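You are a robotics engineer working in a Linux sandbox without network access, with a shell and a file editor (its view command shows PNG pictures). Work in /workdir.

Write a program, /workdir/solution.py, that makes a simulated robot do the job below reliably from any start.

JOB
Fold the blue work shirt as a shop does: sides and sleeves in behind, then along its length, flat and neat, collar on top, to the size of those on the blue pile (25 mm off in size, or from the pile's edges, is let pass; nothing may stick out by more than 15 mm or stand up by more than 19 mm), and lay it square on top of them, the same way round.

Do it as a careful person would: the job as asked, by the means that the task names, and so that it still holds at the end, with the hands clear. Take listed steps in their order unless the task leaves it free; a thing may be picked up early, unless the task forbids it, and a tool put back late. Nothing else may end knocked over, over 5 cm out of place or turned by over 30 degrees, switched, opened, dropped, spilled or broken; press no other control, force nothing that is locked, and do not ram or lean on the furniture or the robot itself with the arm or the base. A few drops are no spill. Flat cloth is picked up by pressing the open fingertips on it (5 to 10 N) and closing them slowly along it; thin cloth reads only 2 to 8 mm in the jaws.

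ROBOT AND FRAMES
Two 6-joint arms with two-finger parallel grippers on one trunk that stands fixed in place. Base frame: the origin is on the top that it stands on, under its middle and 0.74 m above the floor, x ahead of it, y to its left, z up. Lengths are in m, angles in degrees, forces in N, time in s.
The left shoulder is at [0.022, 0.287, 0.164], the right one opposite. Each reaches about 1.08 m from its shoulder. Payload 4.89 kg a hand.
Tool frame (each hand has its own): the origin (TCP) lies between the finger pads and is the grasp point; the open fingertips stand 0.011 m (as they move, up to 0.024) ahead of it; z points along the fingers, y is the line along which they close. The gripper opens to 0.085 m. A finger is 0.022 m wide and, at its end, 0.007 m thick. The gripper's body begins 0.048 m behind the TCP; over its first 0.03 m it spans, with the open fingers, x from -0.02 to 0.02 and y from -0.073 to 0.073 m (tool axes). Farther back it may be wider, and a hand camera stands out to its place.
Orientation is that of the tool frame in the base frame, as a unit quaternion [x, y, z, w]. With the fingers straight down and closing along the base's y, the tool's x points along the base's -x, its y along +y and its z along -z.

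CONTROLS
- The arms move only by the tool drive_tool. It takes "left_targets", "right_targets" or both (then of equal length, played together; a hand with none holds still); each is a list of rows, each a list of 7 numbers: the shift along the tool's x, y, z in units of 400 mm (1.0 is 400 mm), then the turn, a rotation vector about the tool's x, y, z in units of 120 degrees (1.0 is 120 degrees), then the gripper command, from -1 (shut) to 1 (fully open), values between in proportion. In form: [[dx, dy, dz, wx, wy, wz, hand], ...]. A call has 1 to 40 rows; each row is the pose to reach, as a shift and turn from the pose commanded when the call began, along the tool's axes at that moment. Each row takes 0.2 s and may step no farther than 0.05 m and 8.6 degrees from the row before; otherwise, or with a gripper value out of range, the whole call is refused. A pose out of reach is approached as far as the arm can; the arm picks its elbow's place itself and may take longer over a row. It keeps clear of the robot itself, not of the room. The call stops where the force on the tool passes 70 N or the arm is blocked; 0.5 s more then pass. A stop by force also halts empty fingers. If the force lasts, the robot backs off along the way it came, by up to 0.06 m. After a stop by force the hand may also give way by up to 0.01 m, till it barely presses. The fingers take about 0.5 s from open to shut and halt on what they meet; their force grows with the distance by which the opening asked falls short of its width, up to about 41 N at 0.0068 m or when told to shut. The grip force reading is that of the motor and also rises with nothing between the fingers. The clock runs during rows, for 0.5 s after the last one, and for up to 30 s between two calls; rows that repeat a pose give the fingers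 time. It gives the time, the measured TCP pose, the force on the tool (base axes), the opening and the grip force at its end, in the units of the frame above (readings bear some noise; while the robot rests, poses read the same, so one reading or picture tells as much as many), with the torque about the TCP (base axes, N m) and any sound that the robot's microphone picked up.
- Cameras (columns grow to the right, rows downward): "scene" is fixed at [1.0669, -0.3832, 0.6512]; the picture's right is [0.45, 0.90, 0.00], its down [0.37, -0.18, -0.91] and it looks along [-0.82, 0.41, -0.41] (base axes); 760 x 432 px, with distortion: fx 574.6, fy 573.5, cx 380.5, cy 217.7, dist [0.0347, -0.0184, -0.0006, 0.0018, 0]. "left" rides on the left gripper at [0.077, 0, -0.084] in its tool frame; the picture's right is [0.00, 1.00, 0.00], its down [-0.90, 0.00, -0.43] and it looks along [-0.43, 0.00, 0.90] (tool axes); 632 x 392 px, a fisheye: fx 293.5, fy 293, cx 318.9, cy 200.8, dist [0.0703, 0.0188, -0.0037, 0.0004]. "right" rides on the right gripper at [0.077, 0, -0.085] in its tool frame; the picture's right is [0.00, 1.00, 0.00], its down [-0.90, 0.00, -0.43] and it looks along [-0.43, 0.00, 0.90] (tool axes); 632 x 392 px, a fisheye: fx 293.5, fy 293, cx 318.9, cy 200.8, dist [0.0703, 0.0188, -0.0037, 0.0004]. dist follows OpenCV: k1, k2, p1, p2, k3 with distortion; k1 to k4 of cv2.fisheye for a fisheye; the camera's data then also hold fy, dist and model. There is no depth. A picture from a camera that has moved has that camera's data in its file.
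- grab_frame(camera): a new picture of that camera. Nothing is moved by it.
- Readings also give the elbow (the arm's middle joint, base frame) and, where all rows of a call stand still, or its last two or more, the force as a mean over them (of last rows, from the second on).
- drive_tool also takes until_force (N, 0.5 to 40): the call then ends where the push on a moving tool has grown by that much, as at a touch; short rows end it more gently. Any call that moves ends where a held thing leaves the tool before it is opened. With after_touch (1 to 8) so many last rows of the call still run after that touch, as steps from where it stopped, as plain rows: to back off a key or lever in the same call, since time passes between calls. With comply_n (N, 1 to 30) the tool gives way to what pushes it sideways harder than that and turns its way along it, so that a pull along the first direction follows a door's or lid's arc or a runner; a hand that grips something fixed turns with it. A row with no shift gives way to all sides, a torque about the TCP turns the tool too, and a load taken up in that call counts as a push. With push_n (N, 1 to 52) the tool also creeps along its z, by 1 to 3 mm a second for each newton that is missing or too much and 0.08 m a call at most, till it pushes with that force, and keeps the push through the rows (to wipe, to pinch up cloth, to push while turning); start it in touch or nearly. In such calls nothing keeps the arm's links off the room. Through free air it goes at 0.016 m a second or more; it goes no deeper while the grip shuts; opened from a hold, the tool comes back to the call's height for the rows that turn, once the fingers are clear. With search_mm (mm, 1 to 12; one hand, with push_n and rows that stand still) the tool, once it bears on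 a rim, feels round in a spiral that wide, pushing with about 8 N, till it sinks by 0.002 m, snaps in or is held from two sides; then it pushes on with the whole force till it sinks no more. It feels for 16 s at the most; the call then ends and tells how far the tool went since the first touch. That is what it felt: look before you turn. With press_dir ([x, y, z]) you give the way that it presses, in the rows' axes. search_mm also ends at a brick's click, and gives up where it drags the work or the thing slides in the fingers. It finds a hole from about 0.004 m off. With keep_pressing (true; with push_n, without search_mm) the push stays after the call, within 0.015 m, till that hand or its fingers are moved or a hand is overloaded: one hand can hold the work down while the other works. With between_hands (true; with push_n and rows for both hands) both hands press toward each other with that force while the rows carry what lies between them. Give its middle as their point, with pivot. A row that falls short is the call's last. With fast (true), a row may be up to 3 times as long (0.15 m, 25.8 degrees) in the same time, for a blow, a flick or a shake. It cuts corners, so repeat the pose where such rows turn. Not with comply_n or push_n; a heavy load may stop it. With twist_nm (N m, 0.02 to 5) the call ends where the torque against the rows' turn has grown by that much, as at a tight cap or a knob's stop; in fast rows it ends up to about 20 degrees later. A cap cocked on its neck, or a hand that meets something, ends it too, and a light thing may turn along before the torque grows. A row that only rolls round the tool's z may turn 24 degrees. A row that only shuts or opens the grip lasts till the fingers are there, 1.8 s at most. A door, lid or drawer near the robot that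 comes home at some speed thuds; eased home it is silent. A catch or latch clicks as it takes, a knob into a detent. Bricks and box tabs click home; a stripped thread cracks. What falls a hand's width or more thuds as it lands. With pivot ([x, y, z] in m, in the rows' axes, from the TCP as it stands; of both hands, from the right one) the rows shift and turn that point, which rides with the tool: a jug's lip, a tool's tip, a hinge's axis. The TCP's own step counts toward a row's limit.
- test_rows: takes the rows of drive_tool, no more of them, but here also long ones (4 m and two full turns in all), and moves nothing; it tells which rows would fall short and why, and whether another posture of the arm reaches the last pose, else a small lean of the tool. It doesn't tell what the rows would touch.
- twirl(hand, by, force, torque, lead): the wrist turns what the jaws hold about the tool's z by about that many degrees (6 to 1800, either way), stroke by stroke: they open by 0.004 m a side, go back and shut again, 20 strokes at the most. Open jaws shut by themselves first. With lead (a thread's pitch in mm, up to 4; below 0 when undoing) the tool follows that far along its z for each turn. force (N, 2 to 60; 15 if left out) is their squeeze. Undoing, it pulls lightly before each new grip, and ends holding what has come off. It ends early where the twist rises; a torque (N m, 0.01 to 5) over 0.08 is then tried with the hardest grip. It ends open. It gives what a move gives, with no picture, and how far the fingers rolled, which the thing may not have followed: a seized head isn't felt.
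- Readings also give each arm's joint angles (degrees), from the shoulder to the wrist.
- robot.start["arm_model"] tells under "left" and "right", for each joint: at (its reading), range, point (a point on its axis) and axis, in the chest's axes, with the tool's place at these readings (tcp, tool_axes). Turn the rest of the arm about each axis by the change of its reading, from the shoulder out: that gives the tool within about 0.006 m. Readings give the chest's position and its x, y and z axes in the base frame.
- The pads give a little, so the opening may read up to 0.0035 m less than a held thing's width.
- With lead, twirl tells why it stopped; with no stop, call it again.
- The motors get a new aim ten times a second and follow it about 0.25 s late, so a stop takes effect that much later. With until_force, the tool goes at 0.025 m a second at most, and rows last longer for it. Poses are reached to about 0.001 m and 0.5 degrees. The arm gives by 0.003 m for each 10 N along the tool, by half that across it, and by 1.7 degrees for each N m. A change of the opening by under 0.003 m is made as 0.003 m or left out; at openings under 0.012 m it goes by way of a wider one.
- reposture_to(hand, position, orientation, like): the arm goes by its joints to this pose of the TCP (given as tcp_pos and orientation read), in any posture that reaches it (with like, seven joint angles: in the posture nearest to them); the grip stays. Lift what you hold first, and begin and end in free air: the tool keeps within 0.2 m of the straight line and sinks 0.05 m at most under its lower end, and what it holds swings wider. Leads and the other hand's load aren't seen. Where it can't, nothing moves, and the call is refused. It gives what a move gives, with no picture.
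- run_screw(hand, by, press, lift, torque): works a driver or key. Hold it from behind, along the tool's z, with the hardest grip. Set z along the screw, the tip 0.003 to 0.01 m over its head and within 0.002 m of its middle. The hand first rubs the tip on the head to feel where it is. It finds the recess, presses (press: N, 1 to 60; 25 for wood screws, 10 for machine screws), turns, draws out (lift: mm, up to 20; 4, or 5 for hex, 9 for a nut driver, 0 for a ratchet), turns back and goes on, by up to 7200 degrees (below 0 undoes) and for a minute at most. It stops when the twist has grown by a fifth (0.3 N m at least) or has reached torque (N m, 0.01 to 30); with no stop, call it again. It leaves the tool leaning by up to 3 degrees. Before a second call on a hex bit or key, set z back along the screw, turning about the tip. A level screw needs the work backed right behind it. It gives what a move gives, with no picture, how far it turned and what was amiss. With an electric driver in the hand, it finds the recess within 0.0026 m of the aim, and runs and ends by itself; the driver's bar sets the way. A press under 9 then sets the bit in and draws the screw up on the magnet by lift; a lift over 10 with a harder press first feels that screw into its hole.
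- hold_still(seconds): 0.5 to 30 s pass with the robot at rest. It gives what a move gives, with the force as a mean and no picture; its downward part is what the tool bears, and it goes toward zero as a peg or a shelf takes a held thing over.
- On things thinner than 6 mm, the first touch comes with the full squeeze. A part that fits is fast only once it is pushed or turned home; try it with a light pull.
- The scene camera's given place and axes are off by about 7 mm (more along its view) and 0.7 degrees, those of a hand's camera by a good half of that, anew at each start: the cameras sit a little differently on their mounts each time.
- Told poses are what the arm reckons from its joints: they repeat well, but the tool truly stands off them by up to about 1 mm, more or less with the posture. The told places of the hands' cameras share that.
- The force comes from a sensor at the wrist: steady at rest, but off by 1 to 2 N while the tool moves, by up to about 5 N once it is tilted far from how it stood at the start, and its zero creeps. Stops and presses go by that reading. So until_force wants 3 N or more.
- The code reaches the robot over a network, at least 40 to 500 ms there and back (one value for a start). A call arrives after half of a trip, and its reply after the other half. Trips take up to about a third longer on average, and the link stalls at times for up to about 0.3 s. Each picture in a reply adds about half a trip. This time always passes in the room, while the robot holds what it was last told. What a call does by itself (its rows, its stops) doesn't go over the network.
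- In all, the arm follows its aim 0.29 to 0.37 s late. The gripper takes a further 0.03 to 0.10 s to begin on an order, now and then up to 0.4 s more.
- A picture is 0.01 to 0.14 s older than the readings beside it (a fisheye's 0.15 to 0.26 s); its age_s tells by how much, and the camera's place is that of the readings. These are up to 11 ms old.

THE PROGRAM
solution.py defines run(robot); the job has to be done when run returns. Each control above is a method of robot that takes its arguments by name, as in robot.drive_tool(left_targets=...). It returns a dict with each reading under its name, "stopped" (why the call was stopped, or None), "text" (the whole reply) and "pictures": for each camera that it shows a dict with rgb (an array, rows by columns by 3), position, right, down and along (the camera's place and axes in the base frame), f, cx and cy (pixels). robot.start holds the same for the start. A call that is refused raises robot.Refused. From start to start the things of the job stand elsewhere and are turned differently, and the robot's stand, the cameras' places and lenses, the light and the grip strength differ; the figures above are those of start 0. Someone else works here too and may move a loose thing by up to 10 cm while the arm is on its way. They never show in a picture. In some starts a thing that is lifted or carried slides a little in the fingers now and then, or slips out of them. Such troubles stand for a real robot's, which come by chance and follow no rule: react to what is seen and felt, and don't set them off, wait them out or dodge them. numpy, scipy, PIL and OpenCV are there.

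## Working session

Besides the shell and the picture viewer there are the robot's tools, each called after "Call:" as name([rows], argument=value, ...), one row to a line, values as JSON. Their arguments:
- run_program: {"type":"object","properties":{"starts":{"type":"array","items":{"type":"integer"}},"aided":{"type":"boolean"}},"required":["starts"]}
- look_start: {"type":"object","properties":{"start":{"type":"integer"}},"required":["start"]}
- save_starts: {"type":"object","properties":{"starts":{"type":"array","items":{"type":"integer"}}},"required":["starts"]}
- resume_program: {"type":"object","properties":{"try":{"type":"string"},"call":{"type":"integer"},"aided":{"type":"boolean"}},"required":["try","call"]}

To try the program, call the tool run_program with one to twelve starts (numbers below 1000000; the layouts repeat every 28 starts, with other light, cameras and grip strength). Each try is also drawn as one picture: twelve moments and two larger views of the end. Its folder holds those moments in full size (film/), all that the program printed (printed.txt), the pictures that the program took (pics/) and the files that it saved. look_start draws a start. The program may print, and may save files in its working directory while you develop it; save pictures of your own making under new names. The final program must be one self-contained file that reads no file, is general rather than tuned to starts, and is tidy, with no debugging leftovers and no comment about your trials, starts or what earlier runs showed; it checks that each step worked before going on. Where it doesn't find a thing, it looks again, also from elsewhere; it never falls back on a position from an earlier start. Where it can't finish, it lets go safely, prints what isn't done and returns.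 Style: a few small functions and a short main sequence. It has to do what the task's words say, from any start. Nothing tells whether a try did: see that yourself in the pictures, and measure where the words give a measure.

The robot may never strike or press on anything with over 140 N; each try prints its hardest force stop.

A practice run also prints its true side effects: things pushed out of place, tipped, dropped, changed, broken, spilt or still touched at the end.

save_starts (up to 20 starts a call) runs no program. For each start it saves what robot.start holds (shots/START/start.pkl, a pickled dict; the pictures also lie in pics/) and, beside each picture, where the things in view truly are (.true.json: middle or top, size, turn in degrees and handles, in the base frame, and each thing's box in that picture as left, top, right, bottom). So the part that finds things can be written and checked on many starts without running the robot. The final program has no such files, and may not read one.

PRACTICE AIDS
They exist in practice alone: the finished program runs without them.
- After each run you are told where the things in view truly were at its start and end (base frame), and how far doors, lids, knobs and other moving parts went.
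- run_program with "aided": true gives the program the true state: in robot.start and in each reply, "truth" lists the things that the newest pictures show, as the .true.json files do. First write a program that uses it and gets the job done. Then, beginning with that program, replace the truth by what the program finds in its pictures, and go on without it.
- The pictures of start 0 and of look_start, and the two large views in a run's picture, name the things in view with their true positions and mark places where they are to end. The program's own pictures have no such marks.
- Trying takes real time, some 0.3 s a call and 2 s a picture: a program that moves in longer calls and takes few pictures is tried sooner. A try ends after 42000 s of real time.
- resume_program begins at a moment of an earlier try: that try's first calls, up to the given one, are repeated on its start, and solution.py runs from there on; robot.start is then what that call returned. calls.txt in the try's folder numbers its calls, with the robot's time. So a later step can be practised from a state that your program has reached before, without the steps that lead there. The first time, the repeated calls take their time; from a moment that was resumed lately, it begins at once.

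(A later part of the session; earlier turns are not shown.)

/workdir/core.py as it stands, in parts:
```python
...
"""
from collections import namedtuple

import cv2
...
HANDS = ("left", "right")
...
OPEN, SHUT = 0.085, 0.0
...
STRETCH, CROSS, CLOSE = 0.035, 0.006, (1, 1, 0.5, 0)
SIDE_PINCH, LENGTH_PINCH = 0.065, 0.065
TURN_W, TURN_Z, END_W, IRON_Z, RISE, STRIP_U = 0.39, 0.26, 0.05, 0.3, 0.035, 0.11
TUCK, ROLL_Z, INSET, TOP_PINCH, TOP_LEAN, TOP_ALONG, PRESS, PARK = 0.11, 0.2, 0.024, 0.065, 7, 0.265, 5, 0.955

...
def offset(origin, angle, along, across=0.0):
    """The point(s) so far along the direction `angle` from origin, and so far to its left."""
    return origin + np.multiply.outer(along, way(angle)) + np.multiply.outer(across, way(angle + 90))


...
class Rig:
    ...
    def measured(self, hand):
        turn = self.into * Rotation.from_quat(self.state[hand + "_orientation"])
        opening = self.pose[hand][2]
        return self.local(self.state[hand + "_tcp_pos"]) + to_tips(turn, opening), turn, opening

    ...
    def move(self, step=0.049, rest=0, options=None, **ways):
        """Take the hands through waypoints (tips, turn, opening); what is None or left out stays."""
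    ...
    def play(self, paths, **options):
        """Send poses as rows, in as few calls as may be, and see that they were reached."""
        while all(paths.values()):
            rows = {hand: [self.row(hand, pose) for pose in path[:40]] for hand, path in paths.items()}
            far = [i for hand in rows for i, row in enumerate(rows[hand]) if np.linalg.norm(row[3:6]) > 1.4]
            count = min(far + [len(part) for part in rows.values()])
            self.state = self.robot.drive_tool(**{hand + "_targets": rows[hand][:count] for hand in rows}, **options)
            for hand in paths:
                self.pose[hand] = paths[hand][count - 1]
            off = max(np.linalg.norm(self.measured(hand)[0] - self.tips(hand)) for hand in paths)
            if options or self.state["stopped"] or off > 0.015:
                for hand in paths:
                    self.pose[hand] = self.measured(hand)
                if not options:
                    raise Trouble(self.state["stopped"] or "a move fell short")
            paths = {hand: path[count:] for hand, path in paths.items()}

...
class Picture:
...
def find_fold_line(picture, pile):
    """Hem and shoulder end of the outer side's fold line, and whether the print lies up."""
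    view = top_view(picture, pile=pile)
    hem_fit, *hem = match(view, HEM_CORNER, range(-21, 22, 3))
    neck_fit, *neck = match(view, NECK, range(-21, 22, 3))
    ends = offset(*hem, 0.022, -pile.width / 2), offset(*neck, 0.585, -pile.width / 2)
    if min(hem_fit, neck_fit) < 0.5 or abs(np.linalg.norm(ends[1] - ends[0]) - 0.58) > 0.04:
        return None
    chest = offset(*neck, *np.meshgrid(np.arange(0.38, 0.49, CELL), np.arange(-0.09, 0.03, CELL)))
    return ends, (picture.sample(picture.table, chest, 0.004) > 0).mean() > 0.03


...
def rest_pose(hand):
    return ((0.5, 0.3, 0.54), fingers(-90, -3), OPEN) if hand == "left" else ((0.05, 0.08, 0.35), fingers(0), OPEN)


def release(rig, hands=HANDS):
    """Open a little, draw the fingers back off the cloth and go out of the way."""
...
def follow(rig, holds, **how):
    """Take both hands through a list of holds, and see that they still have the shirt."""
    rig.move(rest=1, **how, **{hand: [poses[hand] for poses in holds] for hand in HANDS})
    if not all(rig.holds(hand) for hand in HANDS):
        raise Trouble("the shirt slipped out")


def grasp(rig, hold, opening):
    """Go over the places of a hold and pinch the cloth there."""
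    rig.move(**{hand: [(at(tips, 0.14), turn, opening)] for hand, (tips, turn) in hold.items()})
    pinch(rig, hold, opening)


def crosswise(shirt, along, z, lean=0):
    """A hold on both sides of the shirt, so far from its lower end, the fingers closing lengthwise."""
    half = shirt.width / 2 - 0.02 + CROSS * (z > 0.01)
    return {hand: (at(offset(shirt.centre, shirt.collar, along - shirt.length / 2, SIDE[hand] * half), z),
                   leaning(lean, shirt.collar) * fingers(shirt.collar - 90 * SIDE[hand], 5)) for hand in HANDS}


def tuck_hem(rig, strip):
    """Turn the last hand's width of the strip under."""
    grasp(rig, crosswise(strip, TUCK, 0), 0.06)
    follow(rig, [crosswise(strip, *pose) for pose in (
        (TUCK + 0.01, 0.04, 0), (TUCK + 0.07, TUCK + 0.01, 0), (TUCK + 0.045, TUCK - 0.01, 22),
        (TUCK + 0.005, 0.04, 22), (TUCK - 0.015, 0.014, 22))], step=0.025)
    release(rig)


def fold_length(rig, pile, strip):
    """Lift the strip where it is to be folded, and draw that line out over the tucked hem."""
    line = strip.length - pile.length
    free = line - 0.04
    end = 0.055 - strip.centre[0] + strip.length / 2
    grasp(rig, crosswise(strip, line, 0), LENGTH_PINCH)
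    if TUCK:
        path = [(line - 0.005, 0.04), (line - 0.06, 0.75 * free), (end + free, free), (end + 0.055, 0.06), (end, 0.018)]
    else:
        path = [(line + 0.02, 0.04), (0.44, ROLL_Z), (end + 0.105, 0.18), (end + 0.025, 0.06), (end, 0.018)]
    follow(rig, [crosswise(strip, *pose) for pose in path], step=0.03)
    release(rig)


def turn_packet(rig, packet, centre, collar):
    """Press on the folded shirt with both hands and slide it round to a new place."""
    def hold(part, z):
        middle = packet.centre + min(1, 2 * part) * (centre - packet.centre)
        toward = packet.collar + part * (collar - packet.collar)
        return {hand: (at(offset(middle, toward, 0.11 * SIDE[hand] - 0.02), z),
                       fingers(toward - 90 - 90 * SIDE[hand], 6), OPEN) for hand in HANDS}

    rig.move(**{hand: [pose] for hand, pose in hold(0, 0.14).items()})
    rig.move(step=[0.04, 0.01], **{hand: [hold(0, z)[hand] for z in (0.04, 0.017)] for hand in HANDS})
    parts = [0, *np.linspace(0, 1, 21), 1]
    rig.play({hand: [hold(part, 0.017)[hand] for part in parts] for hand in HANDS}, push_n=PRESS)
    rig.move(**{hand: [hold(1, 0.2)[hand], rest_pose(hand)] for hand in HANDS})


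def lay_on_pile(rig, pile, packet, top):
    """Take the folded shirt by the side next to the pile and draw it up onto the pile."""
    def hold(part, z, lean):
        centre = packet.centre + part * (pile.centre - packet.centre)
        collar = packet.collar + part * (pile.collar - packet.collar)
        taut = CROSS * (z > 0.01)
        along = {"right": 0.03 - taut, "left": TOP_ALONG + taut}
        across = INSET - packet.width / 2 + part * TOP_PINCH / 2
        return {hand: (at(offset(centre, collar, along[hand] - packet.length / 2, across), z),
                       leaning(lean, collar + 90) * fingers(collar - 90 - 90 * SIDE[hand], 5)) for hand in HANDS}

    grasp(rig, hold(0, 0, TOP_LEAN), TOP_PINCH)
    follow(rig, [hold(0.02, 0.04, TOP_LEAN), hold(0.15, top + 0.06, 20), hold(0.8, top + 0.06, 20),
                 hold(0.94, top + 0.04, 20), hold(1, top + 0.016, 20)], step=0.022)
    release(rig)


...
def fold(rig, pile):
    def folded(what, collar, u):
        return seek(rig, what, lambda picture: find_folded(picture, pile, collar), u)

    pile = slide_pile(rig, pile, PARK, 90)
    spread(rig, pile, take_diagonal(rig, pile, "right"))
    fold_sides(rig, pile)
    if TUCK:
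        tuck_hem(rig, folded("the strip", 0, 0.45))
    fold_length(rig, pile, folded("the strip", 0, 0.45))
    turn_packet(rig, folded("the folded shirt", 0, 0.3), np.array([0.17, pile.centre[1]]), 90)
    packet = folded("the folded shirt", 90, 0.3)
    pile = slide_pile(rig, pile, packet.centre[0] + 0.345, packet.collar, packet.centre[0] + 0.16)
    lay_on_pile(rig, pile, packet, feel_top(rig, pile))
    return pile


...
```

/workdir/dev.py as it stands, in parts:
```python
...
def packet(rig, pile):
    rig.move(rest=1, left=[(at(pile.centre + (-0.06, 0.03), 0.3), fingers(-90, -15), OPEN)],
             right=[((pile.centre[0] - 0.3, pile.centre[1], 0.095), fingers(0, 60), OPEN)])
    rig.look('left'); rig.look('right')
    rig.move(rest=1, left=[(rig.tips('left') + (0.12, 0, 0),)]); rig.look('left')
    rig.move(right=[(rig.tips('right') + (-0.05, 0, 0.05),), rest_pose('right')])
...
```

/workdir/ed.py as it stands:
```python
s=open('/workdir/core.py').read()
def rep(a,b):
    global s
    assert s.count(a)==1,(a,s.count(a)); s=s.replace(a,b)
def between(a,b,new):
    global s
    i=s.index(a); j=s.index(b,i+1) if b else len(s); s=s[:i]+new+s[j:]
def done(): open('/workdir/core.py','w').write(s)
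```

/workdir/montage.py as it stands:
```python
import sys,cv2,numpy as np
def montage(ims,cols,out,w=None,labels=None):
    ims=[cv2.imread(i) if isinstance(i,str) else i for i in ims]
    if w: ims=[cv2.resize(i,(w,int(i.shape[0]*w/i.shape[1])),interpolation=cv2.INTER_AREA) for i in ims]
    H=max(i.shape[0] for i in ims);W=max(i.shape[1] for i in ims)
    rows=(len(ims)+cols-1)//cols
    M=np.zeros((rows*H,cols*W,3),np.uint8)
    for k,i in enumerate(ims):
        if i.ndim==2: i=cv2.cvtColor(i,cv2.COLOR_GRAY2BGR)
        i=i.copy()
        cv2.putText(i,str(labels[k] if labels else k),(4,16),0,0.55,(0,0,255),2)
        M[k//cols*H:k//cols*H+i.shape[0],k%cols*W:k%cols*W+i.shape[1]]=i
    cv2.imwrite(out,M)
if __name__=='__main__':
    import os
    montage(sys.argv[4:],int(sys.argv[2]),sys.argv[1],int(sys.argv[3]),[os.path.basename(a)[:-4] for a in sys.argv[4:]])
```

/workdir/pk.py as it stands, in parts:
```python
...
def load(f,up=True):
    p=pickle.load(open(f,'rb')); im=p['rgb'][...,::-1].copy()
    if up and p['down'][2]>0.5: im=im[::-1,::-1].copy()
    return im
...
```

View /workdir/v/a.png

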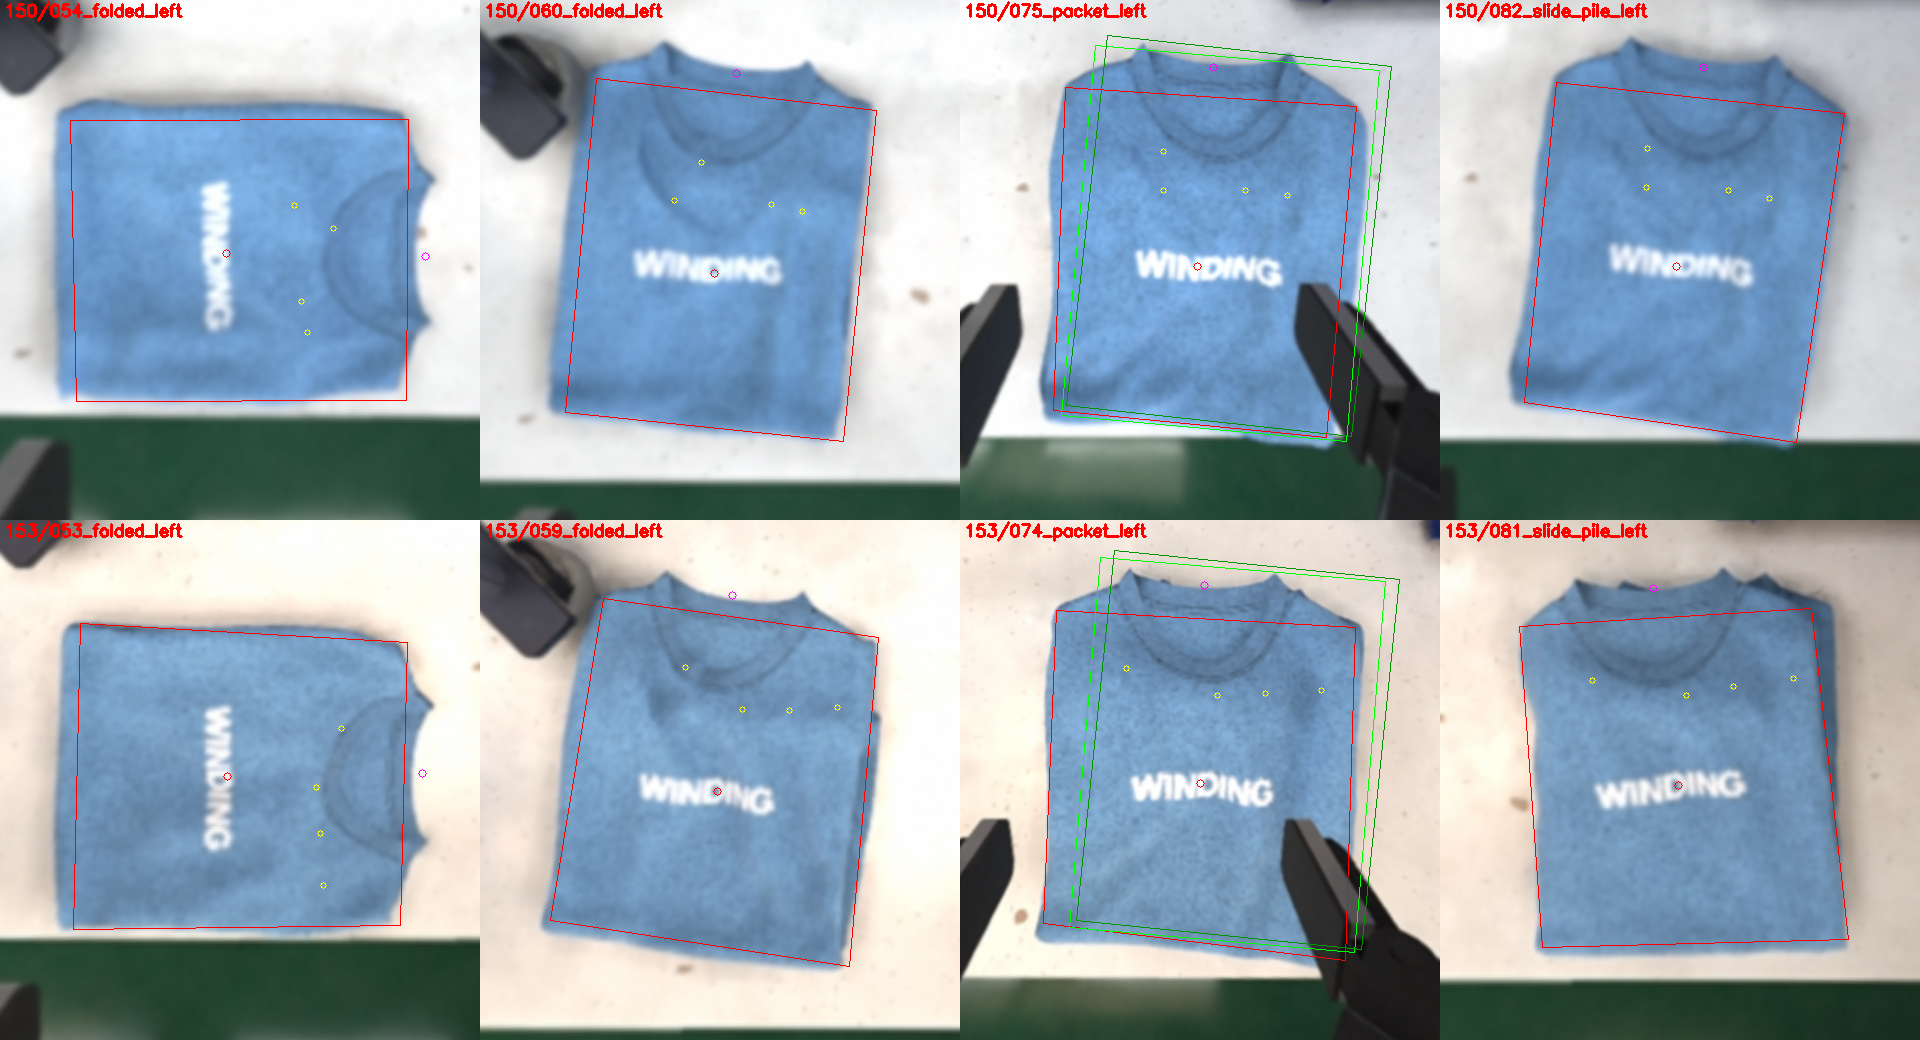

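```bash
cd /workdir && for r in 150 153; do echo == $r; grep -A200 'look left fold_sides' runs/019_start$r/log.txt | cut -c1-230; done
```

```text
== 150
37 look left fold_sides>seek False
      truth [[0.089, 0.453, 0.004], [0.113, 0.065, 0.002], [0.649, -0.012, -0.081], [0.628, 0.319, 0.01], [0.767, 0.276, 0.002]] top 0.039
    find_fold_line ((array([0.125, 0.131]), array([0.718, 0.139])), np.True_)
38 fold_sides>pinch t 99.7 wall 1628 | l [0.722, 0.139, 0.023] w0.0651 F[0.0, 0.7, 0.5] | r [0.124, 0.13, 0.022] w0.0644 F[-0.0, -0.3, 0.6] 
39 fold_sides>pinch t 106.8 wall 1785 | l [0.722, 0.139, 0.026] w0.0059 F[0.8, -0.5, 8.2] | r [0.124, 0.13, 0.026] w0.0043 F[1.1, 0.1, 7.1] 
40 fold_sides>hang t 108.2 wall 1815 | l [0.722, 0.139, 0.122] w0.0055 F[-0.4, 0.1, -0.6] | r [0.124, 0.131, 0.124] w0.0039 F[0.3, -0.1, -0.6] 
41 fold_sides>hang>carry t 111.3 wall 1873 | l [0.737, -0.033, 0.518] w0.0051 F[-0.8, 0.3, -0.4] | r [0.114, -0.04, 0.522] w0.0039 F[1.4, 0.1, -0.6] 
    hang None
42 fold_sides>carry t 115.9 wall 1968 | l [0.74, 0.378, 0.278] w0.0039 F[-2.0, 0.4, -0.7] | r [0.112, 0.373, 0.275] w0.0039 F[2.0, -0.4, 0.8] 
43 fold_sides>carry t 120.2 wall 2064 | l [0.738, 0.039, 0.031] w0.0039 F[-2.3, 1.4, 0.6] | r [0.109, 0.037, 0.031] w0.0039 F[1.5, 0.8, 1.6] 
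44 fold_sides>release t 125.2 wall 2102 | l [0.502, 0.298, 0.55] w0.085 F[-0.4, 0.2, 0.6] | r [0.053, 0.08, 0.359] w0.085 F[0.1, -0.6, -0.2] 
45 folded>seek t 126.6 wall 2103 | l [0.454, 0.298, 0.55] w0.085 F[0.0, 0.0, -0.2] | r [0.053, 0.08, 0.359] w0.085 F[-0.2, -0.8, -0.4] 
46 look left folded>seek False
      truth [[0.131, 0.187, 0.002], [0.109, 0.084, 0.005], [0.646, 0.239, 0.006], [0.649, 0.098, 0.001], [0.784, 0.16, 0.002]] top 0.027
    find_folded Slab(centre=array([0.448, 0.175]), collar=np.float64(-0.46952038241761035), width=np.float64(0.2692165461634167), length=np.float64(0.681198388416657))
47 fold_length>grasp t 130.6 wall 2107 | l [0.422, 0.291, 0.157] w0.064 F[0.2, 0.4, 0.4] | r [0.422, 0.059, 0.157] w0.0655 F[-0.3, 0.0, 0.5] 
48 fold_length>grasp>pinch t 132.6 wall 2124 | l [0.422, 0.291, 0.024] w0.0644 F[0.4, -0.0, 2.3] | r [0.422, 0.058, 0.023] w0.0655 F[0.1, -0.0, 1.5] 
49 fold_length>grasp>pinch t 136.1 wall 2229 | l [0.422, 0.291, 0.03] w0.007 F[0.3, 0.4, 8.8] | r [0.422, 0.058, 0.028] w0.0066 F[-2.0, 0.5, 7.7] 
50 fold_length>follow t 142.9 wall 2417 | l [0.055, 0.303, 0.04] w0.0066 F[1.8, -0.8, 4.0] | r [0.054, 0.055, 0.04] w0.0062 F[0.6, 1.5, 1.5] 
      truth [[0.297, 0.206, 0.007], [0.272, 0.102, 0.005], [0.257, 0.229, 0.024], [0.265, 0.132, 0.01], [0.39, 0.178, 0.002]] top 0.043
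52 fold_length>release t 148.1 wall 2471 | l [0.498, 0.3, 0.547] w0.085 F[0.2, 0.8, -0.2] | r [0.049, 0.079, 0.358] w0.085 F[-0.5, -0.1, -0.4] 
53 folded>seek t 150.1 wall 2473 | l [0.299, 0.301, 0.548] w0.085 F[0.0, 0.1, 0.0] | r [0.049, 0.079, 0.358] w0.085 F[-0.6, 0.1, -0.2] 
54 look left folded>seek False
      truth [[0.297, 0.206, 0.006], [0.272, 0.102, 0.005], [0.258, 0.229, 0.024], [0.266, 0.132, 0.01], [0.39, 0.178, 0.002]] top 0.037
    find_folded Slab(centre=array([0.207, 0.182]), collar=np.float64(0.12057887340811732), width=np.float64(0.293847825180682), length=np.float64(0.3721633269725086))
55 turn_packet t 153.2 wall 2477 | l [0.297, 0.181, 0.152] w0.085 F[0.8, 0.8, -0.3] | r [0.075, 0.182, 0.151] w0.0846 F[-0.3, -0.1, 0.7] 
56 turn_packet t 155.2 wall 2493 | l [0.297, 0.181, 0.028] w0.085 F[0.5, 0.8, -0.1] | r [0.076, 0.181, 0.028] w0.085 F[-0.0, -0.4, 0.5] 
57 turn_packet t 160.6 wall 2653 | l [0.168, 0.332, 0.016] w0.0866 F[2.3, 0.5, 5.9] | r [0.171, 0.112, 0.017] w0.085 F[-2.0, 0.0, 4.7] 
58 turn_packet t 164.4 wall 2692 | l [0.498, 0.295, 0.549] w0.085 F[-0.2, 0.5, -0.3] | r [0.048, 0.081, 0.359] w0.085 F[0.2, 0.1, -0.4] 
59 folded>seek t 166.3 wall 2694 | l [0.299, 0.296, 0.549] w0.085 F[1.0, 0.1, 0.1] | r [0.048, 0.081, 0.359] w0.085 F[0.4, -0.1, -0.7] 
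60 look left folded>seek False
      truth [[0.162, 0.337, 0.003], [0.263, 0.289, 0.005], [0.135, 0.3, 0.02], [0.232, 0.295, 0.009], [0.197, 0.426, 0.002]] top 0.037
    find_folded Slab(centre=array([0.171, 0.258]), collar=np.float64(83.76137845493328), width=np.float64(0.28986200943346985), length=np.float64(0.37678764431989353))
61 slide_pile t 175.3 wall 2706 | l [0.875, 0.233, 0.016] w0.085 F[2.5, 0.6, 1.8] | r [0.048, 0.081, 0.359] w0.085 F[0.1, -0.1, -0.4] 
62 slide_pile t 179.5 wall 2714 | l [0.692, 0.222, 0.21] w0.085 F[0.5, -0.1, 0.2] | r [0.048, 0.081, 0.359] w0.085 F[0.4, 0.1, -0.7] 
63 slide_pile>seek t 182.7 wall 2716 | l [0.515, 0.299, 0.551] w0.085 F[0.5, -0.1, -0.3] | r [0.048, 0.081, 0.359] w0.085 F[0.5, 0.2, -0.5] 
64 look left slide_pile>seek False
      truth [[0.162, 0.337, 0.003], [0.263, 0.289, 0.005], [0.135, 0.3, 0.02], [0.232, 0.295, 0.009], [0.197, 0.426, 0.002]] top 0.037
    find_pile Slab(centre=array([0.509, 0.245]), collar=np.float64(84.5), width=0.28, length=0.365)
65 feel_top t 186.2 wall 2721 | l [0.508, 0.245, 0.123] w0.0406 F[0.1, 0.5, 0.2] | r [0.048, 0.081, 0.359] w0.085 F[0.5, 0.2, -0.7] 
66 feel_top t 189.8 wall 2725 | l [0.508, 0.245, 0.06] w0.0406 F[1.1, 0.3, -0.3] | r [0.049, 0.081, 0.359] w0.085 F[0.6, 0.1, -0.6] stopped in row 15 (left hand): the force on the tool changed by as much as was asked; the commande
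67 feel_top t 191.4 wall 2728 | l [0.509, 0.245, 0.223] w0.0406 F[0.3, 0.4, -0.8] | r [0.048, 0.081, 0.359] w0.085 F[0.4, -0.0, -0.4] 
    feel_top 0.037711809482263395
68 lay_on_pile>lay_on_pile>grasp t 194.4 wall 2730 | l [0.299, 0.292, 0.158] w0.0655 F[0.9, 0.4, -0.5] | r [0.276, 0.085, 0.157] w0.0651 F[0.1, 0.1, 0.2] 
69 lay_on_pile>lay_on_pile>grasp>pinch t 196.4 wall 2760 | l [0.298, 0.291, 0.024] w0.0655 F[1.0, 0.3, 3.4] | r [0.276, 0.085, 0.023] w0.0651 F[0.6, 0.8, 2.9] 
70 lay_on_pile>lay_on_pile>grasp>pinch t 200.1 wall 2944 | l [0.299, 0.291, 0.032] w0.0121 F[-1.5, -1.9, 11.1] | r [0.277, 0.085, 0.031] w0.0086 F[-1.5, 0.6, 8.1] 
71 lay_on_pile>lay_on_pile>follow t 205.2 wall 3225 | l [0.609, 0.29, 0.075] w0.0113 F[-2.5, -7.1, 2.0] | r [0.584, 0.072, 0.074] w0.0086 F[0.0, 8.6, 2.2] 
      truth [[0.458, 0.332, 0.042], [0.581, 0.288, 0.041], [0.46, 0.293, 0.057], [0.542, 0.294, 0.05], [0.506, 0.418, 0.041]] top 0.094
73 lay_on_pile>lay_on_pile>release t 210.6 wall 3331 | l [0.497, 0.299, 0.549] w0.0846 F[0.4, 0.2, -0.2] | r [0.05, 0.08, 0.358] w0.085 F[0.4, 0.2, -0.3] 
74 packet t 213.1 wall 3334 | l [0.448, 0.272, 0.308] w0.0846 F[-0.6, 0.0, -0.3] | r [0.2, 0.245, 0.097] w0.085 F[0.1, -1.3, 0.1] 
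75 look left packet False
      truth [[0.458, 0.332, 0.042], [0.582, 0.288, 0.043], [0.459, 0.293, 0.056], [0.541, 0.293, 0.049], [0.508, 0.416, 0.041]] top 0.08 corners [[0.361, 0.396, 0.034], [0.348, 0.072, 0.061], [0.621, 0.046, 0.054], [0.652, 0.376, 
76 look right packet False
      truth [[0.458, 0.332, 0.042], [0.582, 0.288, 0.043], [0.459, 0.293, 0.056], [0.541, 0.293, 0.049], [0.508, 0.416, 0.041]] top 0.08 corners [[0.361, 0.396, 0.034], [0.348, 0.072, 0.061], [0.621, 0.046, 0.054], [0.652, 0.376, 
77 packet t 215.0 wall 3338 | l [0.568, 0.272, 0.308] w0.0846 F[-0.9, 0.5, -1.0] | r [0.199, 0.244, 0.097] w0.085 F[-0.1, -1.3, 0.5] 
78 look left packet False
      truth [[0.458, 0.332, 0.042], [0.582, 0.288, 0.043], [0.459, 0.293, 0.056], [0.541, 0.293, 0.049], [0.508, 0.416, 0.041]] top 0.08 corners [[0.361, 0.396, 0.034], [0.348, 0.072, 0.061], [0.621, 0.046, 0.054], [0.652, 0.376, 
79 packet t 218.1 wall 3342 | l [0.568, 0.272, 0.308] w0.0846 F[-1.0, 0.7, -0.9] | r [0.049, 0.079, 0.361] w0.085 F[0.5, 0.1, 0.1] 
80 slide_pile t 224.4 wall 3430 | l [0.37, 0.267, 0.21] w0.0846 F[-0.1, 0.1, 0.1] | r [0.049, 0.079, 0.36] w0.085 F[0.5, 0.5, -0.2] 
81 slide_pile>seek t 227.6 wall 3433 | l [0.549, 0.299, 0.552] w0.0846 F[-0.0, -0.4, -0.2] | r [0.049, 0.079, 0.36] w0.085 F[0.3, 0.7, 0.2] 
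82 look left slide_pile>seek False
      truth [[0.493, 0.33, 0.042], [0.614, 0.28, 0.043], [0.491, 0.29, 0.056], [0.573, 0.287, 0.049], [0.548, 0.41, 0.041]] top 0.08
    find_pile Slab(centre=array([0.536, 0.22 ]), collar=np.float64(81.0), width=0.28, length=0.365)
end
== 153
36 look left fold_sides>seek False
      truth [[0.098, 0.437, 0.017], [0.113, 0.033, 0.002], [0.651, -0.013, -0.094], [0.616, 0.322, 0.01], [0.758, 0.27, 0.002]] top 0.045
    find_fold_line ((array([0.125, 0.09 ]), array([0.715, 0.124])), np.True_)
37 fold_sides>pinch t 90.6 wall 1569 | l [0.717, 0.123, 0.025] w0.0653 F[-0.2, -0.5, 0.8] | r [0.125, 0.09, 0.022] w0.0636 F[0.4, -0.1, 0.9] 
38 fold_sides>pinch t 97.7 wall 1734 | l [0.718, 0.122, 0.026] w0.0054 F[-0.5, -0.4, 8.3] | r [0.126, 0.09, 0.026] w0.0061 F[-0.7, -1.3, 8.8] 
39 fold_sides>hang t 99.0 wall 1765 | l [0.718, 0.123, 0.122] w0.0051 F[-0.8, -0.3, -0.5] | r [0.125, 0.09, 0.124] w0.0048 F[0.1, 0.3, -1.0] 
40 fold_sides>hang>carry t 102.0 wall 1826 | l [0.731, -0.031, 0.517] w0.0051 F[-3.7, -1.3, 1.4] | r [0.11, -0.039, 0.522] w0.0048 F[2.6, 0.1, -1.0] 
    hang None
41 fold_sides>carry t 106.5 wall 1928 | l [0.736, 0.377, 0.279] w0.0051 F[-1.3, 1.1, -2.7] | r [0.11, 0.373, 0.273] w0.0048 F[4.8, -1.3, -1.8] 
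42 fold_sides>carry t 110.8 wall 2020 | l [0.735, 0.038, 0.031] w0.0051 F[-1.4, 1.6, -2.1] | r [0.109, 0.037, 0.031] w0.0048 F[3.7, 0.6, 0.0] 
43 fold_sides>release t 115.8 wall 2054 | l [0.502, 0.296, 0.55] w0.0853 F[0.3, 0.7, 0.1] | r [0.05, 0.081, 0.359] w0.0853 F[0.4, -0.4, 0.1] 
44 folded>seek t 117.1 wall 2056 | l [0.452, 0.296, 0.55] w0.0853 F[-0.1, 0.4, -0.4] | r [0.05, 0.081, 0.359] w0.0853 F[0.5, -0.5, 0.0] 
45 look left folded>seek False
      truth [[0.119, 0.218, 0.003], [0.111, 0.077, 0.007], [0.642, 0.226, 0.005], [0.634, 0.111, 0.001], [0.778, 0.175, 0.002]] top 0.023
    find_folded Slab(centre=array([0.445, 0.17 ]), collar=np.float64(-0.5642096463478045), width=np.float64(0.28448397693956), length=np.float64(0.6748491071312928))
46 fold_length>grasp t 120.3 wall 2059 | l [0.418, 0.293, 0.158] w0.0656 F[-0.1, -0.0, 0.9] | r [0.416, 0.047, 0.156] w0.0656 F[-0.1, -0.1, 0.4] 
47 fold_length>grasp>pinch t 122.2 wall 2073 | l [0.418, 0.293, 0.023] w0.066 F[-0.7, 0.4, 3.4] | r [0.416, 0.046, 0.022] w0.066 F[0.2, -0.1, 3.9] 
48 fold_length>grasp>pinch t 129.3 wall 2275 | l [0.418, 0.293, 0.029] w0.0075 F[0.6, -1.2, 6.2] | r [0.417, 0.046, 0.028] w0.0082 F[0.6, -1.0, 7.2] 
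49 fold_length>follow t 136.7 wall 2460 | l [0.056, 0.306, 0.041] w0.0075 F[0.0, -0.8, 1.6] | r [0.053, 0.044, 0.042] w0.0075 F[0.5, 1.1, 1.3] 
      truth [[0.306, 0.223, 0.004], [0.288, 0.066, 0.002], [0.284, 0.118, 0.014], [0.281, 0.164, 0.011], [0.387, 0.178, 0.002]] top 0.043
51 fold_length>release t 141.8 wall 2507 | l [0.502, 0.299, 0.547] w0.0853 F[-0.8, 0.2, -0.2] | r [0.05, 0.081, 0.36] w0.0853 F[0.1, -0.2, 0.0] 
52 folded>seek t 143.7 wall 2509 | l [0.302, 0.299, 0.549] w0.0853 F[0.4, 0.1, 0.4] | r [0.05, 0.082, 0.36] w0.0853 F[0.5, -0.1, 0.1] 
53 look left folded>seek False
      truth [[0.306, 0.223, 0.003], [0.288, 0.066, 0.001], [0.285, 0.119, 0.013], [0.281, 0.165, 0.01], [0.387, 0.179, 0.002]] top 0.036
    find_folded Slab(centre=array([0.206, 0.171]), collar=np.float64(-1.5703337532497206), width=np.float64(0.3030525007399279), length=np.float64(0.37042344927454646))
54 turn_packet t 147.0 wall 2513 | l [0.296, 0.169, 0.151] w0.0853 F[0.8, 0.6, 0.5] | r [0.074, 0.174, 0.151] w0.0853 F[0.4, -0.5, 0.6] 
55 turn_packet t 148.9 wall 2530 | l [0.296, 0.168, 0.028] w0.0853 F[-0.1, 1.1, 1.5] | r [0.074, 0.174, 0.028] w0.0853 F[0.6, -0.6, 1.6] 
56 turn_packet t 154.2 wall 2675 | l [0.168, 0.352, 0.016] w0.086 F[1.4, -1.1, 5.2] | r [0.17, 0.13, 0.015] w0.086 F[-1.7, -0.0, 4.8] 
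57 turn_packet t 157.9 wall 2704 | l [0.5, 0.297, 0.55] w0.0853 F[-0.5, -0.1, 0.2] | r [0.049, 0.081, 0.36] w0.0853 F[0.3, 0.1, 0.2] 
58 folded>seek t 159.9 wall 2706 | l [0.3, 0.298, 0.55] w0.0853 F[0.2, 0.2, 0.2] | r [0.05, 0.082, 0.36] w0.0853 F[0.6, -0.1, 0.2] 
59 look left folded>seek False
      truth [[0.14, 0.374, 0.002], [0.292, 0.334, 0.002], [0.244, 0.331, 0.006], [0.198, 0.333, 0.008], [0.187, 0.446, 0.002]] top 0.04
    find_folded Slab(centre=array([0.172, 0.272]), collar=np.float64(83.50318291514473), width=np.float64(0.30874473269366415), length=np.float64(0.3761452977613453))
60 slide_pile t 168.7 wall 2719 | l [0.856, 0.252, 0.017] w0.0853 F[2.2, -0.5, 3.1] | r [0.05, 0.081, 0.36] w0.0853 F[0.6, -0.2, 0.0] 
61 slide_pile t 172.6 wall 2727 | l [0.695, 0.24, 0.211] w0.0853 F[-0.8, -1.0, 0.2] | r [0.05, 0.082, 0.36] w0.0853 F[0.8, 0.0, 0.0] 
62 slide_pile>seek t 175.8 wall 2729 | l [0.517, 0.299, 0.551] w0.0853 F[-0.3, -0.3, -0.4] | r [0.05, 0.082, 0.36] w0.0853 F[0.6, 0.1, 0.0] 
63 look left slide_pile>seek False
      truth [[0.14, 0.374, 0.002], [0.292, 0.334, 0.002], [0.244, 0.331, 0.006], [0.198, 0.333, 0.008], [0.187, 0.446, 0.002]] top 0.04
    find_pile Slab(centre=array([0.513, 0.26 ]), collar=np.float64(85.5), width=0.28, length=0.365)
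64 feel_top t 179.2 wall 2733 | l [0.511, 0.258, 0.123] w0.0401 F[0.1, 0.5, 0.6] | r [0.05, 0.082, 0.36] w0.0853 F[0.8, -0.4, -0.2] 
65 feel_top t 182.8 wall 2738 | l [0.511, 0.258, 0.06] w0.0401 F[-0.7, -0.0, 0.7] | r [0.05, 0.082, 0.36] w0.0853 F[0.4, -0.1, 0.0] stopped in row 15 (left hand): the force on the tool changed by as much as was asked; the commande
66 feel_top t 184.3 wall 2740 | l [0.513, 0.26, 0.223] w0.0401 F[-0.6, 0.3, -0.5] | r [0.05, 0.082, 0.36] w0.0853 F[0.5, 0.4, 0.2] 
    feel_top 0.03801185425721161
67 lay_on_pile>lay_on_pile>grasp t 187.8 wall 2743 | l [0.305, 0.321, 0.158] w0.07 F[0.1, -0.3, 0.2] | r [0.279, 0.099, 0.156] w0.07 F[-0.4, 0.1, -0.1] 
68 lay_on_pile>lay_on_pile>grasp>pinch t 189.8 wall 2771 | l [0.304, 0.32, 0.023] w0.0704 F[0.8, 0.7, 5.1] | r [0.28, 0.1, 0.022] w0.0704 F[-0.6, 0.3, 2.8] 
69 lay_on_pile>lay_on_pile>grasp>pinch t 193.9 wall 2972 | l [0.304, 0.32, 0.03] w0.0088 F[-0.4, -0.2, 8.7] | r [0.28, 0.099, 0.031] w0.0099 F[-1.4, 1.1, 8.7] 
70 lay_on_pile>lay_on_pile>follow t 199.1 wall 3213 | l [0.614, 0.322, 0.074] w0.0085 F[0.1, -3.1, 0.6] | r [0.592, 0.087, 0.077] w0.0092 F[-0.8, 4.7, 2.0] 
      truth [[0.416, 0.349, 0.042], [0.607, 0.334, 0.049], [0.557, 0.326, 0.052], [0.507, 0.323, 0.05], [0.494, 0.434, 0.041]] top 0.093
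72 lay_on_pile>lay_on_pile>release t 204.4 wall 3298 | l [0.5, 0.301, 0.548] w0.0853 F[-0.1, 0.1, -0.4] | r [0.048, 0.081, 0.356] w0.0853 F[0.5, -0.2, 0.3] 
73 packet t 207.0 wall 3301 | l [0.453, 0.288, 0.308] w0.0853 F[0.2, 0.4, -0.9] | r [0.204, 0.259, 0.097] w0.0853 F[3.0, -1.7, 0.7] 
74 look left packet False
      truth [[0.417, 0.35, 0.042], [0.611, 0.329, 0.047], [0.555, 0.325, 0.053], [0.507, 0.323, 0.05], [0.494, 0.434, 0.041]] top 0.082 corners [[0.346, 0.408, 0.036], [0.334, 0.095, 0.047], [0.636, 0.059, 0.052], [0.646, 0.392, 0
75 look right packet False
      truth [[0.417, 0.35, 0.042], [0.611, 0.329, 0.047], [0.555, 0.325, 0.053], [0.507, 0.323, 0.05], [0.494, 0.434, 0.041]] top 0.082 corners [[0.346, 0.408, 0.036], [0.334, 0.095, 0.047], [0.636, 0.059, 0.052], [0.646, 0.392, 0
76 packet t 208.7 wall 3305 | l [0.573, 0.288, 0.307] w0.0853 F[-0.5, 0.8, -1.0] | r [0.204, 0.259, 0.097] w0.0853 F[3.0, -2.0, 0.5] 
77 look left packet False
      truth [[0.417, 0.35, 0.042], [0.611, 0.329, 0.047], [0.555, 0.325, 0.053], [0.507, 0.323, 0.05], [0.494, 0.434, 0.041]] top 0.082 corners [[0.346, 0.408, 0.036], [0.334, 0.095, 0.047], [0.636, 0.059, 0.052], [0.646, 0.392, 0
78 packet t 211.8 wall 3309 | l [0.573, 0.288, 0.307] w0.0853 F[-0.1, 0.4, -0.9] | r [0.048, 0.082, 0.361] w0.0853 F[0.1, 0.5, 0.0] 
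79 slide_pile t 219.9 wall 3469 | l [0.55, 0.238, 0.212] w0.0853 F[-1.2, -0.5, 0.2] | r [0.049, 0.082, 0.36] w0.0853 F[0.1, 0.6, -0.5] 
80 slide_pile>seek t 223.2 wall 3472 | l [0.731, 0.299, 0.551] w0.0853 F[-0.5, -0.4, -0.2] | r [0.049, 0.082, 0.36] w0.0853 F[0.2, 0.5, -0.4] 
81 look left slide_pile>seek False
      truth [[0.622, 0.327, 0.041], [0.823, 0.329, 0.045], [0.763, 0.321, 0.053], [0.717, 0.313, 0.05], [0.683, 0.419, 0.041]] top 0.081
    find_pile Slab(centre=array([0.73 , 0.228]), collar=np.float64(91.5), width=0.28, length=0.365)
end
```

```bash
cd /workdir && grep -h -i "left the tool\|slid\b\|slipped" runs/*/log.txt | cut -c1-420 | tail -12; echo; grep -h "stopped in" runs/01[789]*/log.txt | sed 's/.*stopped in row [0-9]*//' | sort | uniq -c; nproc; cat runs/019_start153/printed.txt | head -30
```

```text
  resync left 0.0054 stopped in row 9 (left hand): the held thing left the tool; the commanded pose is now the measured one []
at t 111.3 wall 1361 | l [0.8615, 0.2618, 0.0328] w0.0331 F[0.2, -0.6, 3.9] | r [0.4474, 0.0213, 0.278] w0.0351 F[-0.3, -0.4, -0.5] stopped in row 9 (left hand): the held thing left the tool; the commanded pose is now the measured one
pinched t 113.5 wall 1367 | l [0.8617, 0.2617, 0.0333] w0.0331 F[0.0, -1.2, 3.0] | r [0.4474, 0.0213, 0.2779] w0.0351 F[-0.1, -0.3, -0.6] stopped in row 3 (left hand): the held thing left the tool; the commanded pose is now the measured one
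65 turn_packet t 181.2 wall 3151 | l [0.17, 0.323, 0.131] w0.0853 F[0.5, 0.5, -0.2] | r [0.17, 0.103, 0.132] w0.0853 F[0.2, -0.2, -0.5] stopped in row 4 (right hand): the held thing left the tool; the commanded pose is now the measured one

     14  (left hand): the force on the tool changed by as much as was asked; the commanded pose now lies on the row's line, as far along as the tool got
      1  (right hand): the held thing left the tool; the commanded pose is now the measured one
2
```

```bash
cd /workdir && ls shots; python - <<'E'
import json,glob,numpy as np
for i in (5,12):
    seen={}
    for f in glob.glob(f'shots/{i}/pics/*.true.json'):
        d=json.load(open(f))
        for t in (d if isinstance(d,list) else d.get('things',d)):
            seen[t['name']+str(t.get('centre',t.get('top')))]={k:v for k,v in t.items() if k not in('box',)}
    print(i); [print('  ',v) for v in seen.values()]
E
python - <<'E'
import cv2,sys
sys.path.insert(0,'/workdir')
from montage import montage
import glob
F=[f for i in (5,12,3) for f in sorted(glob.glob(f'/workdir/shots/{i}/pics/*scene.png'))]
montage([cv2.imread(f) for f in F],2,'/workdir/v/a.png',None,[f.split('/')[-3] for f in F])
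E
```

```text
0
1
10
11
12
13
14
15
16
17
18
19
2
20
21
22
23
24
25
26
27
3
4
5
6
7
8
9
5
   {'name': 'blue work shirt', 'centre': [0.217, 0.201, 0.045], 'corners': [[0.117, 0.18, 0.09], [0.257, 0.098, 0.001], [0.376, 0.216, 0.002], [0.2, 0.346, 0.001]], 'top_z': 0.133, 'own_corners': [[0.213, 0.189, 0.055], [0.303, 0.193, 0.002], [0.236, 0.181, 0.001], [0.243, 0.324, 0.001]], 'lies_open': 0.13, 'neck': [0.23, 0.237, 0.004]}
   {'name': 'folded blue work shirt', 'centre': [0.259, 0.667, 0.029], 'size': [0.286, 0.372, 0.02], 'yaw': 89.0, 'tilt': 0, 'foot_top_z': [0.02, 0.039]}
   {'name': 'folded blue work shirt', 'centre': [0.254, 0.677, 0.009], 'size': [0.286, 0.372, 0.02], 'yaw': 87.0, 'tilt': 0, 'foot_top_z': [-0.004, 0.022]}
12
   {'name': 'blue work shirt', 'centre': [0.286, 0.141, 0.045], 'corners': [[0.192, 0.103, 0.086], [0.355, 0.055, 0.001], [0.434, 0.203, 0.002], [0.227, 0.275, 0.001]], 'top_z': 0.133, 'own_corners': [[0.286, 0.13, 0.055], [0.371, 0.16, 0.001], [0.31, 0.129, 0.001], [0.275, 0.267, 0.001]], 'lies_open': 0.13, 'neck': [0.287, 0.18, 0.004]}
   {'name': 'folded blue work shirt', 'centre': [0.291, 0.659, 0.029], 'size': [0.286, 0.372, 0.02], 'yaw': 91.0, 'tilt': 0, 'foot_top_z': [0.02, 0.039]}
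   {'name': 'folded blue work shirt', 'centre': [0.284, 0.666, 0.009], 'size': [0.286, 0.372, 0.02], 'yaw': 89.0, 'tilt': 0, 'foot_top_z': [-0.004, 0.022]}
```

View /workdir/v/a.png

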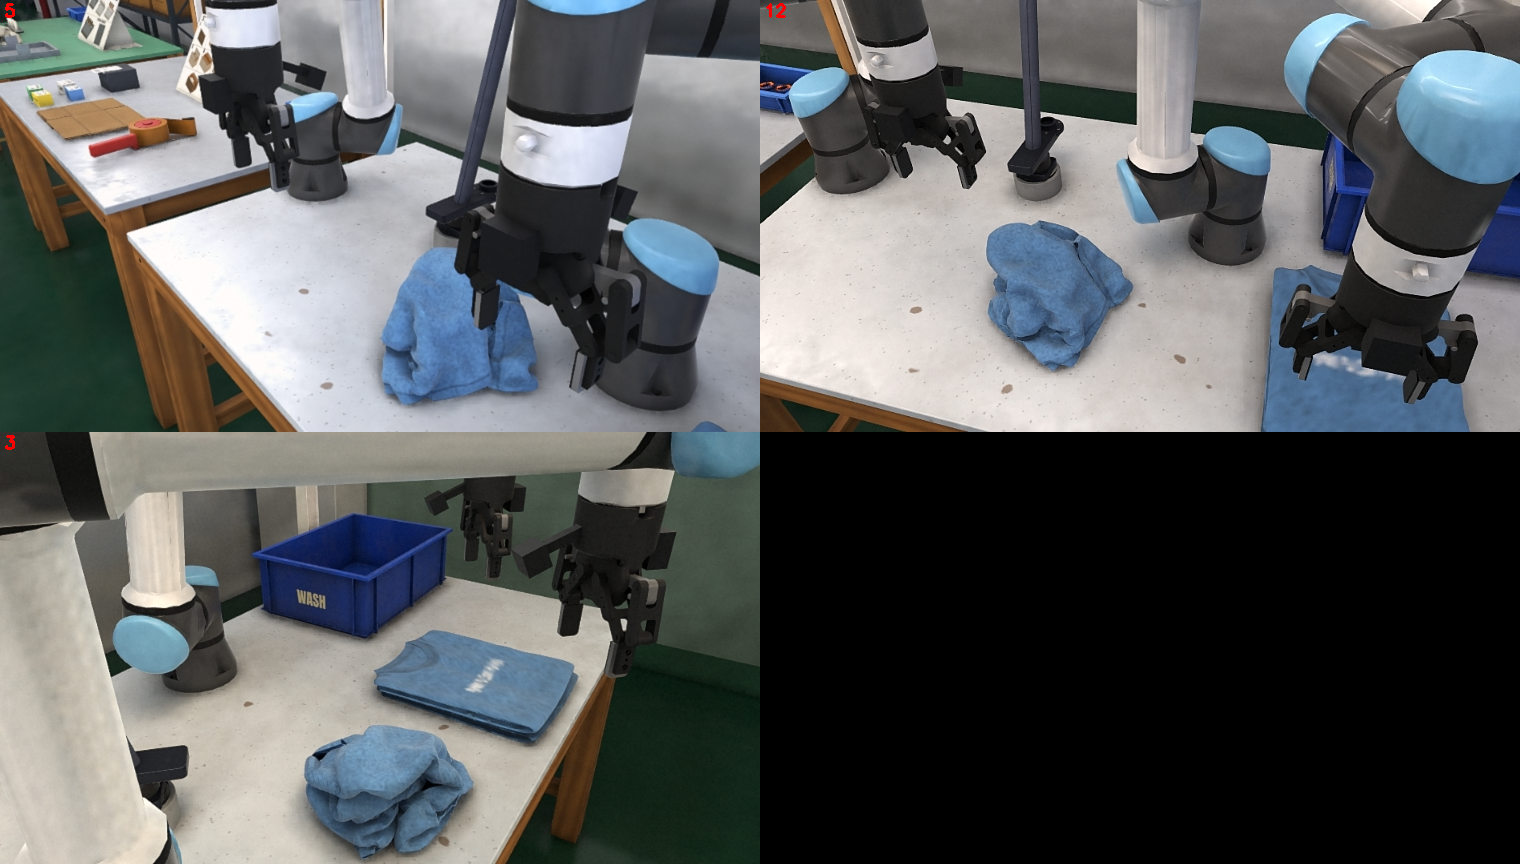

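```bash
cd /workdir && cp core.py core_v3.py && cat > e.py <<'E'
from ed import *
rep('''TUCK, ROLL_Z, INSET, TOP_PINCH, TOP_LEAN, TOP_ALONG, PRESS, PARK = 0.11, 0.2, 0.024, 0.065, 7, 0.265, 5, 0.955''',
'''ROLL_Z, INSET, TOP_PINCH, TOP_LEAN, TOP_ALONG, PRESS, PARK = 0.23, 0.026, 0.065, 7, 0.23, 5, 0.955
HALF, BEYOND, TOP_TAUT, TOP_LIFT = 0.13, (0.055, 0.045), 0.004, 0.06''')
rep("0.39, 0.26, 0.05, 0.3, 0.035, 0.11","0.39, 0.245, 0.05, 0.3, 0.035, 0.11")
rep("offset(*hem, 0.022, -pile.width / 2), offset(*neck, 0.585, -pile.width / 2)","offset(*hem, 0.022, -HALF), offset(*neck, 0.585, -HALF)")
between("def tuck_hem","def fold_length","")
between("def fold_length","def turn_packet",'''def fold_length(rig, pile, strip):
    """Lift the strip where it is to be folded, and draw that line out over the hem, which rolls under."""
    line = strip.length - pile.length
    end = 0.055 - strip.centre[0] + strip.length / 2
    grasp(rig, crosswise(strip, line, 0), LENGTH_PINCH)
    path = [(line + 0.02, 0.04), (0.44, ROLL_Z), (end + 0.105, 0.18), (end + 0.025, 0.06), (end, 0.018)]
    follow(rig, [crosswise(strip, *pose) for pose in path], step=0.03)
    release(rig)


''')
rep('''    rig.move(**{hand: [hold(1, 0.2)[hand], rest_pose(hand)] for hand in HANDS})
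''','''    rig.move(**{hand: [hold(1, 0.2)[hand], rest_pose(hand)] for hand in HANDS})
''')
rep('''        taut = CROSS * (z > 0.01)
''','''        taut = TOP_TAUT * (z > 0.01)
''')
rep('''        across = INSET - packet.width / 2 + part * TOP_PINCH / 2
''','''        across = {hand: INSET - packet.width / 2 + part * (TOP_PINCH / 2 - gain) for hand, gain in zip(HANDS[::-1], BEYOND)}
''')
rep("packet.length / 2, across), z)","packet.length / 2, across[hand]), z)")
rep("hold(0.15, top + 0.06, 20), hold(0.8, top + 0.06, 20)","hold(0.15, top + TOP_LIFT, 20), hold(0.8, top + TOP_LIFT, 20)")
rep('''    if TUCK:
        tuck_hem(rig, folded("the strip", 0, 0.45))
''','')
rep("np.array([0.17, pile.centre[1]]), 90)","np.array([0.19, pile.centre[1] - 0.015]), 95)")
# a stop by the empty hand's sensing
rep('''            for hand in paths:
                self.pose[hand] = paths[hand][count - 1]
            off''','''            lost = re.search(r"row (\\d+) \\((\\w+) hand\\): the held thing left", self.state["stopped"] or "")
            if lost and self.pose[lost[2]][2] != SHUT:
                count = int(lost[1])
                self.pose.update({hand: (*self.measured(hand)[:2], paths[hand][count - 1][2]) for hand in paths})
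                return self.move(**{hand: path[count - 1:] for hand, path in paths.items()}, options=options)
            for hand in paths:
                self.pose[hand] = paths[hand][count - 1]
            off''')
rep("from collections import namedtuple\n","import re\nfrom collections import namedtuple\n")
done()
E
python e.py; grep -n "across = \|BEYOND" core.py
```

```text
36:HALF, BEYOND, TOP_TAUT, TOP_LIFT = 0.13, (0.055, 0.045), 0.004, 0.06
251:        along, across = ((GRID - pile.centre) @ way(pile.collar - turn) for turn in (0, 90))
316:    across = [np.eye(3) - np.outer(direction, direction) for _, direction in lines]
345:        along, across = points @ way(collar), points @ way(collar + 90)
625:        across = {hand: INSET - packet.width / 2 + part * (TOP_PINCH / 2 - gain) for hand, gain in zip(HANDS[::-1], BEYOND)}
```

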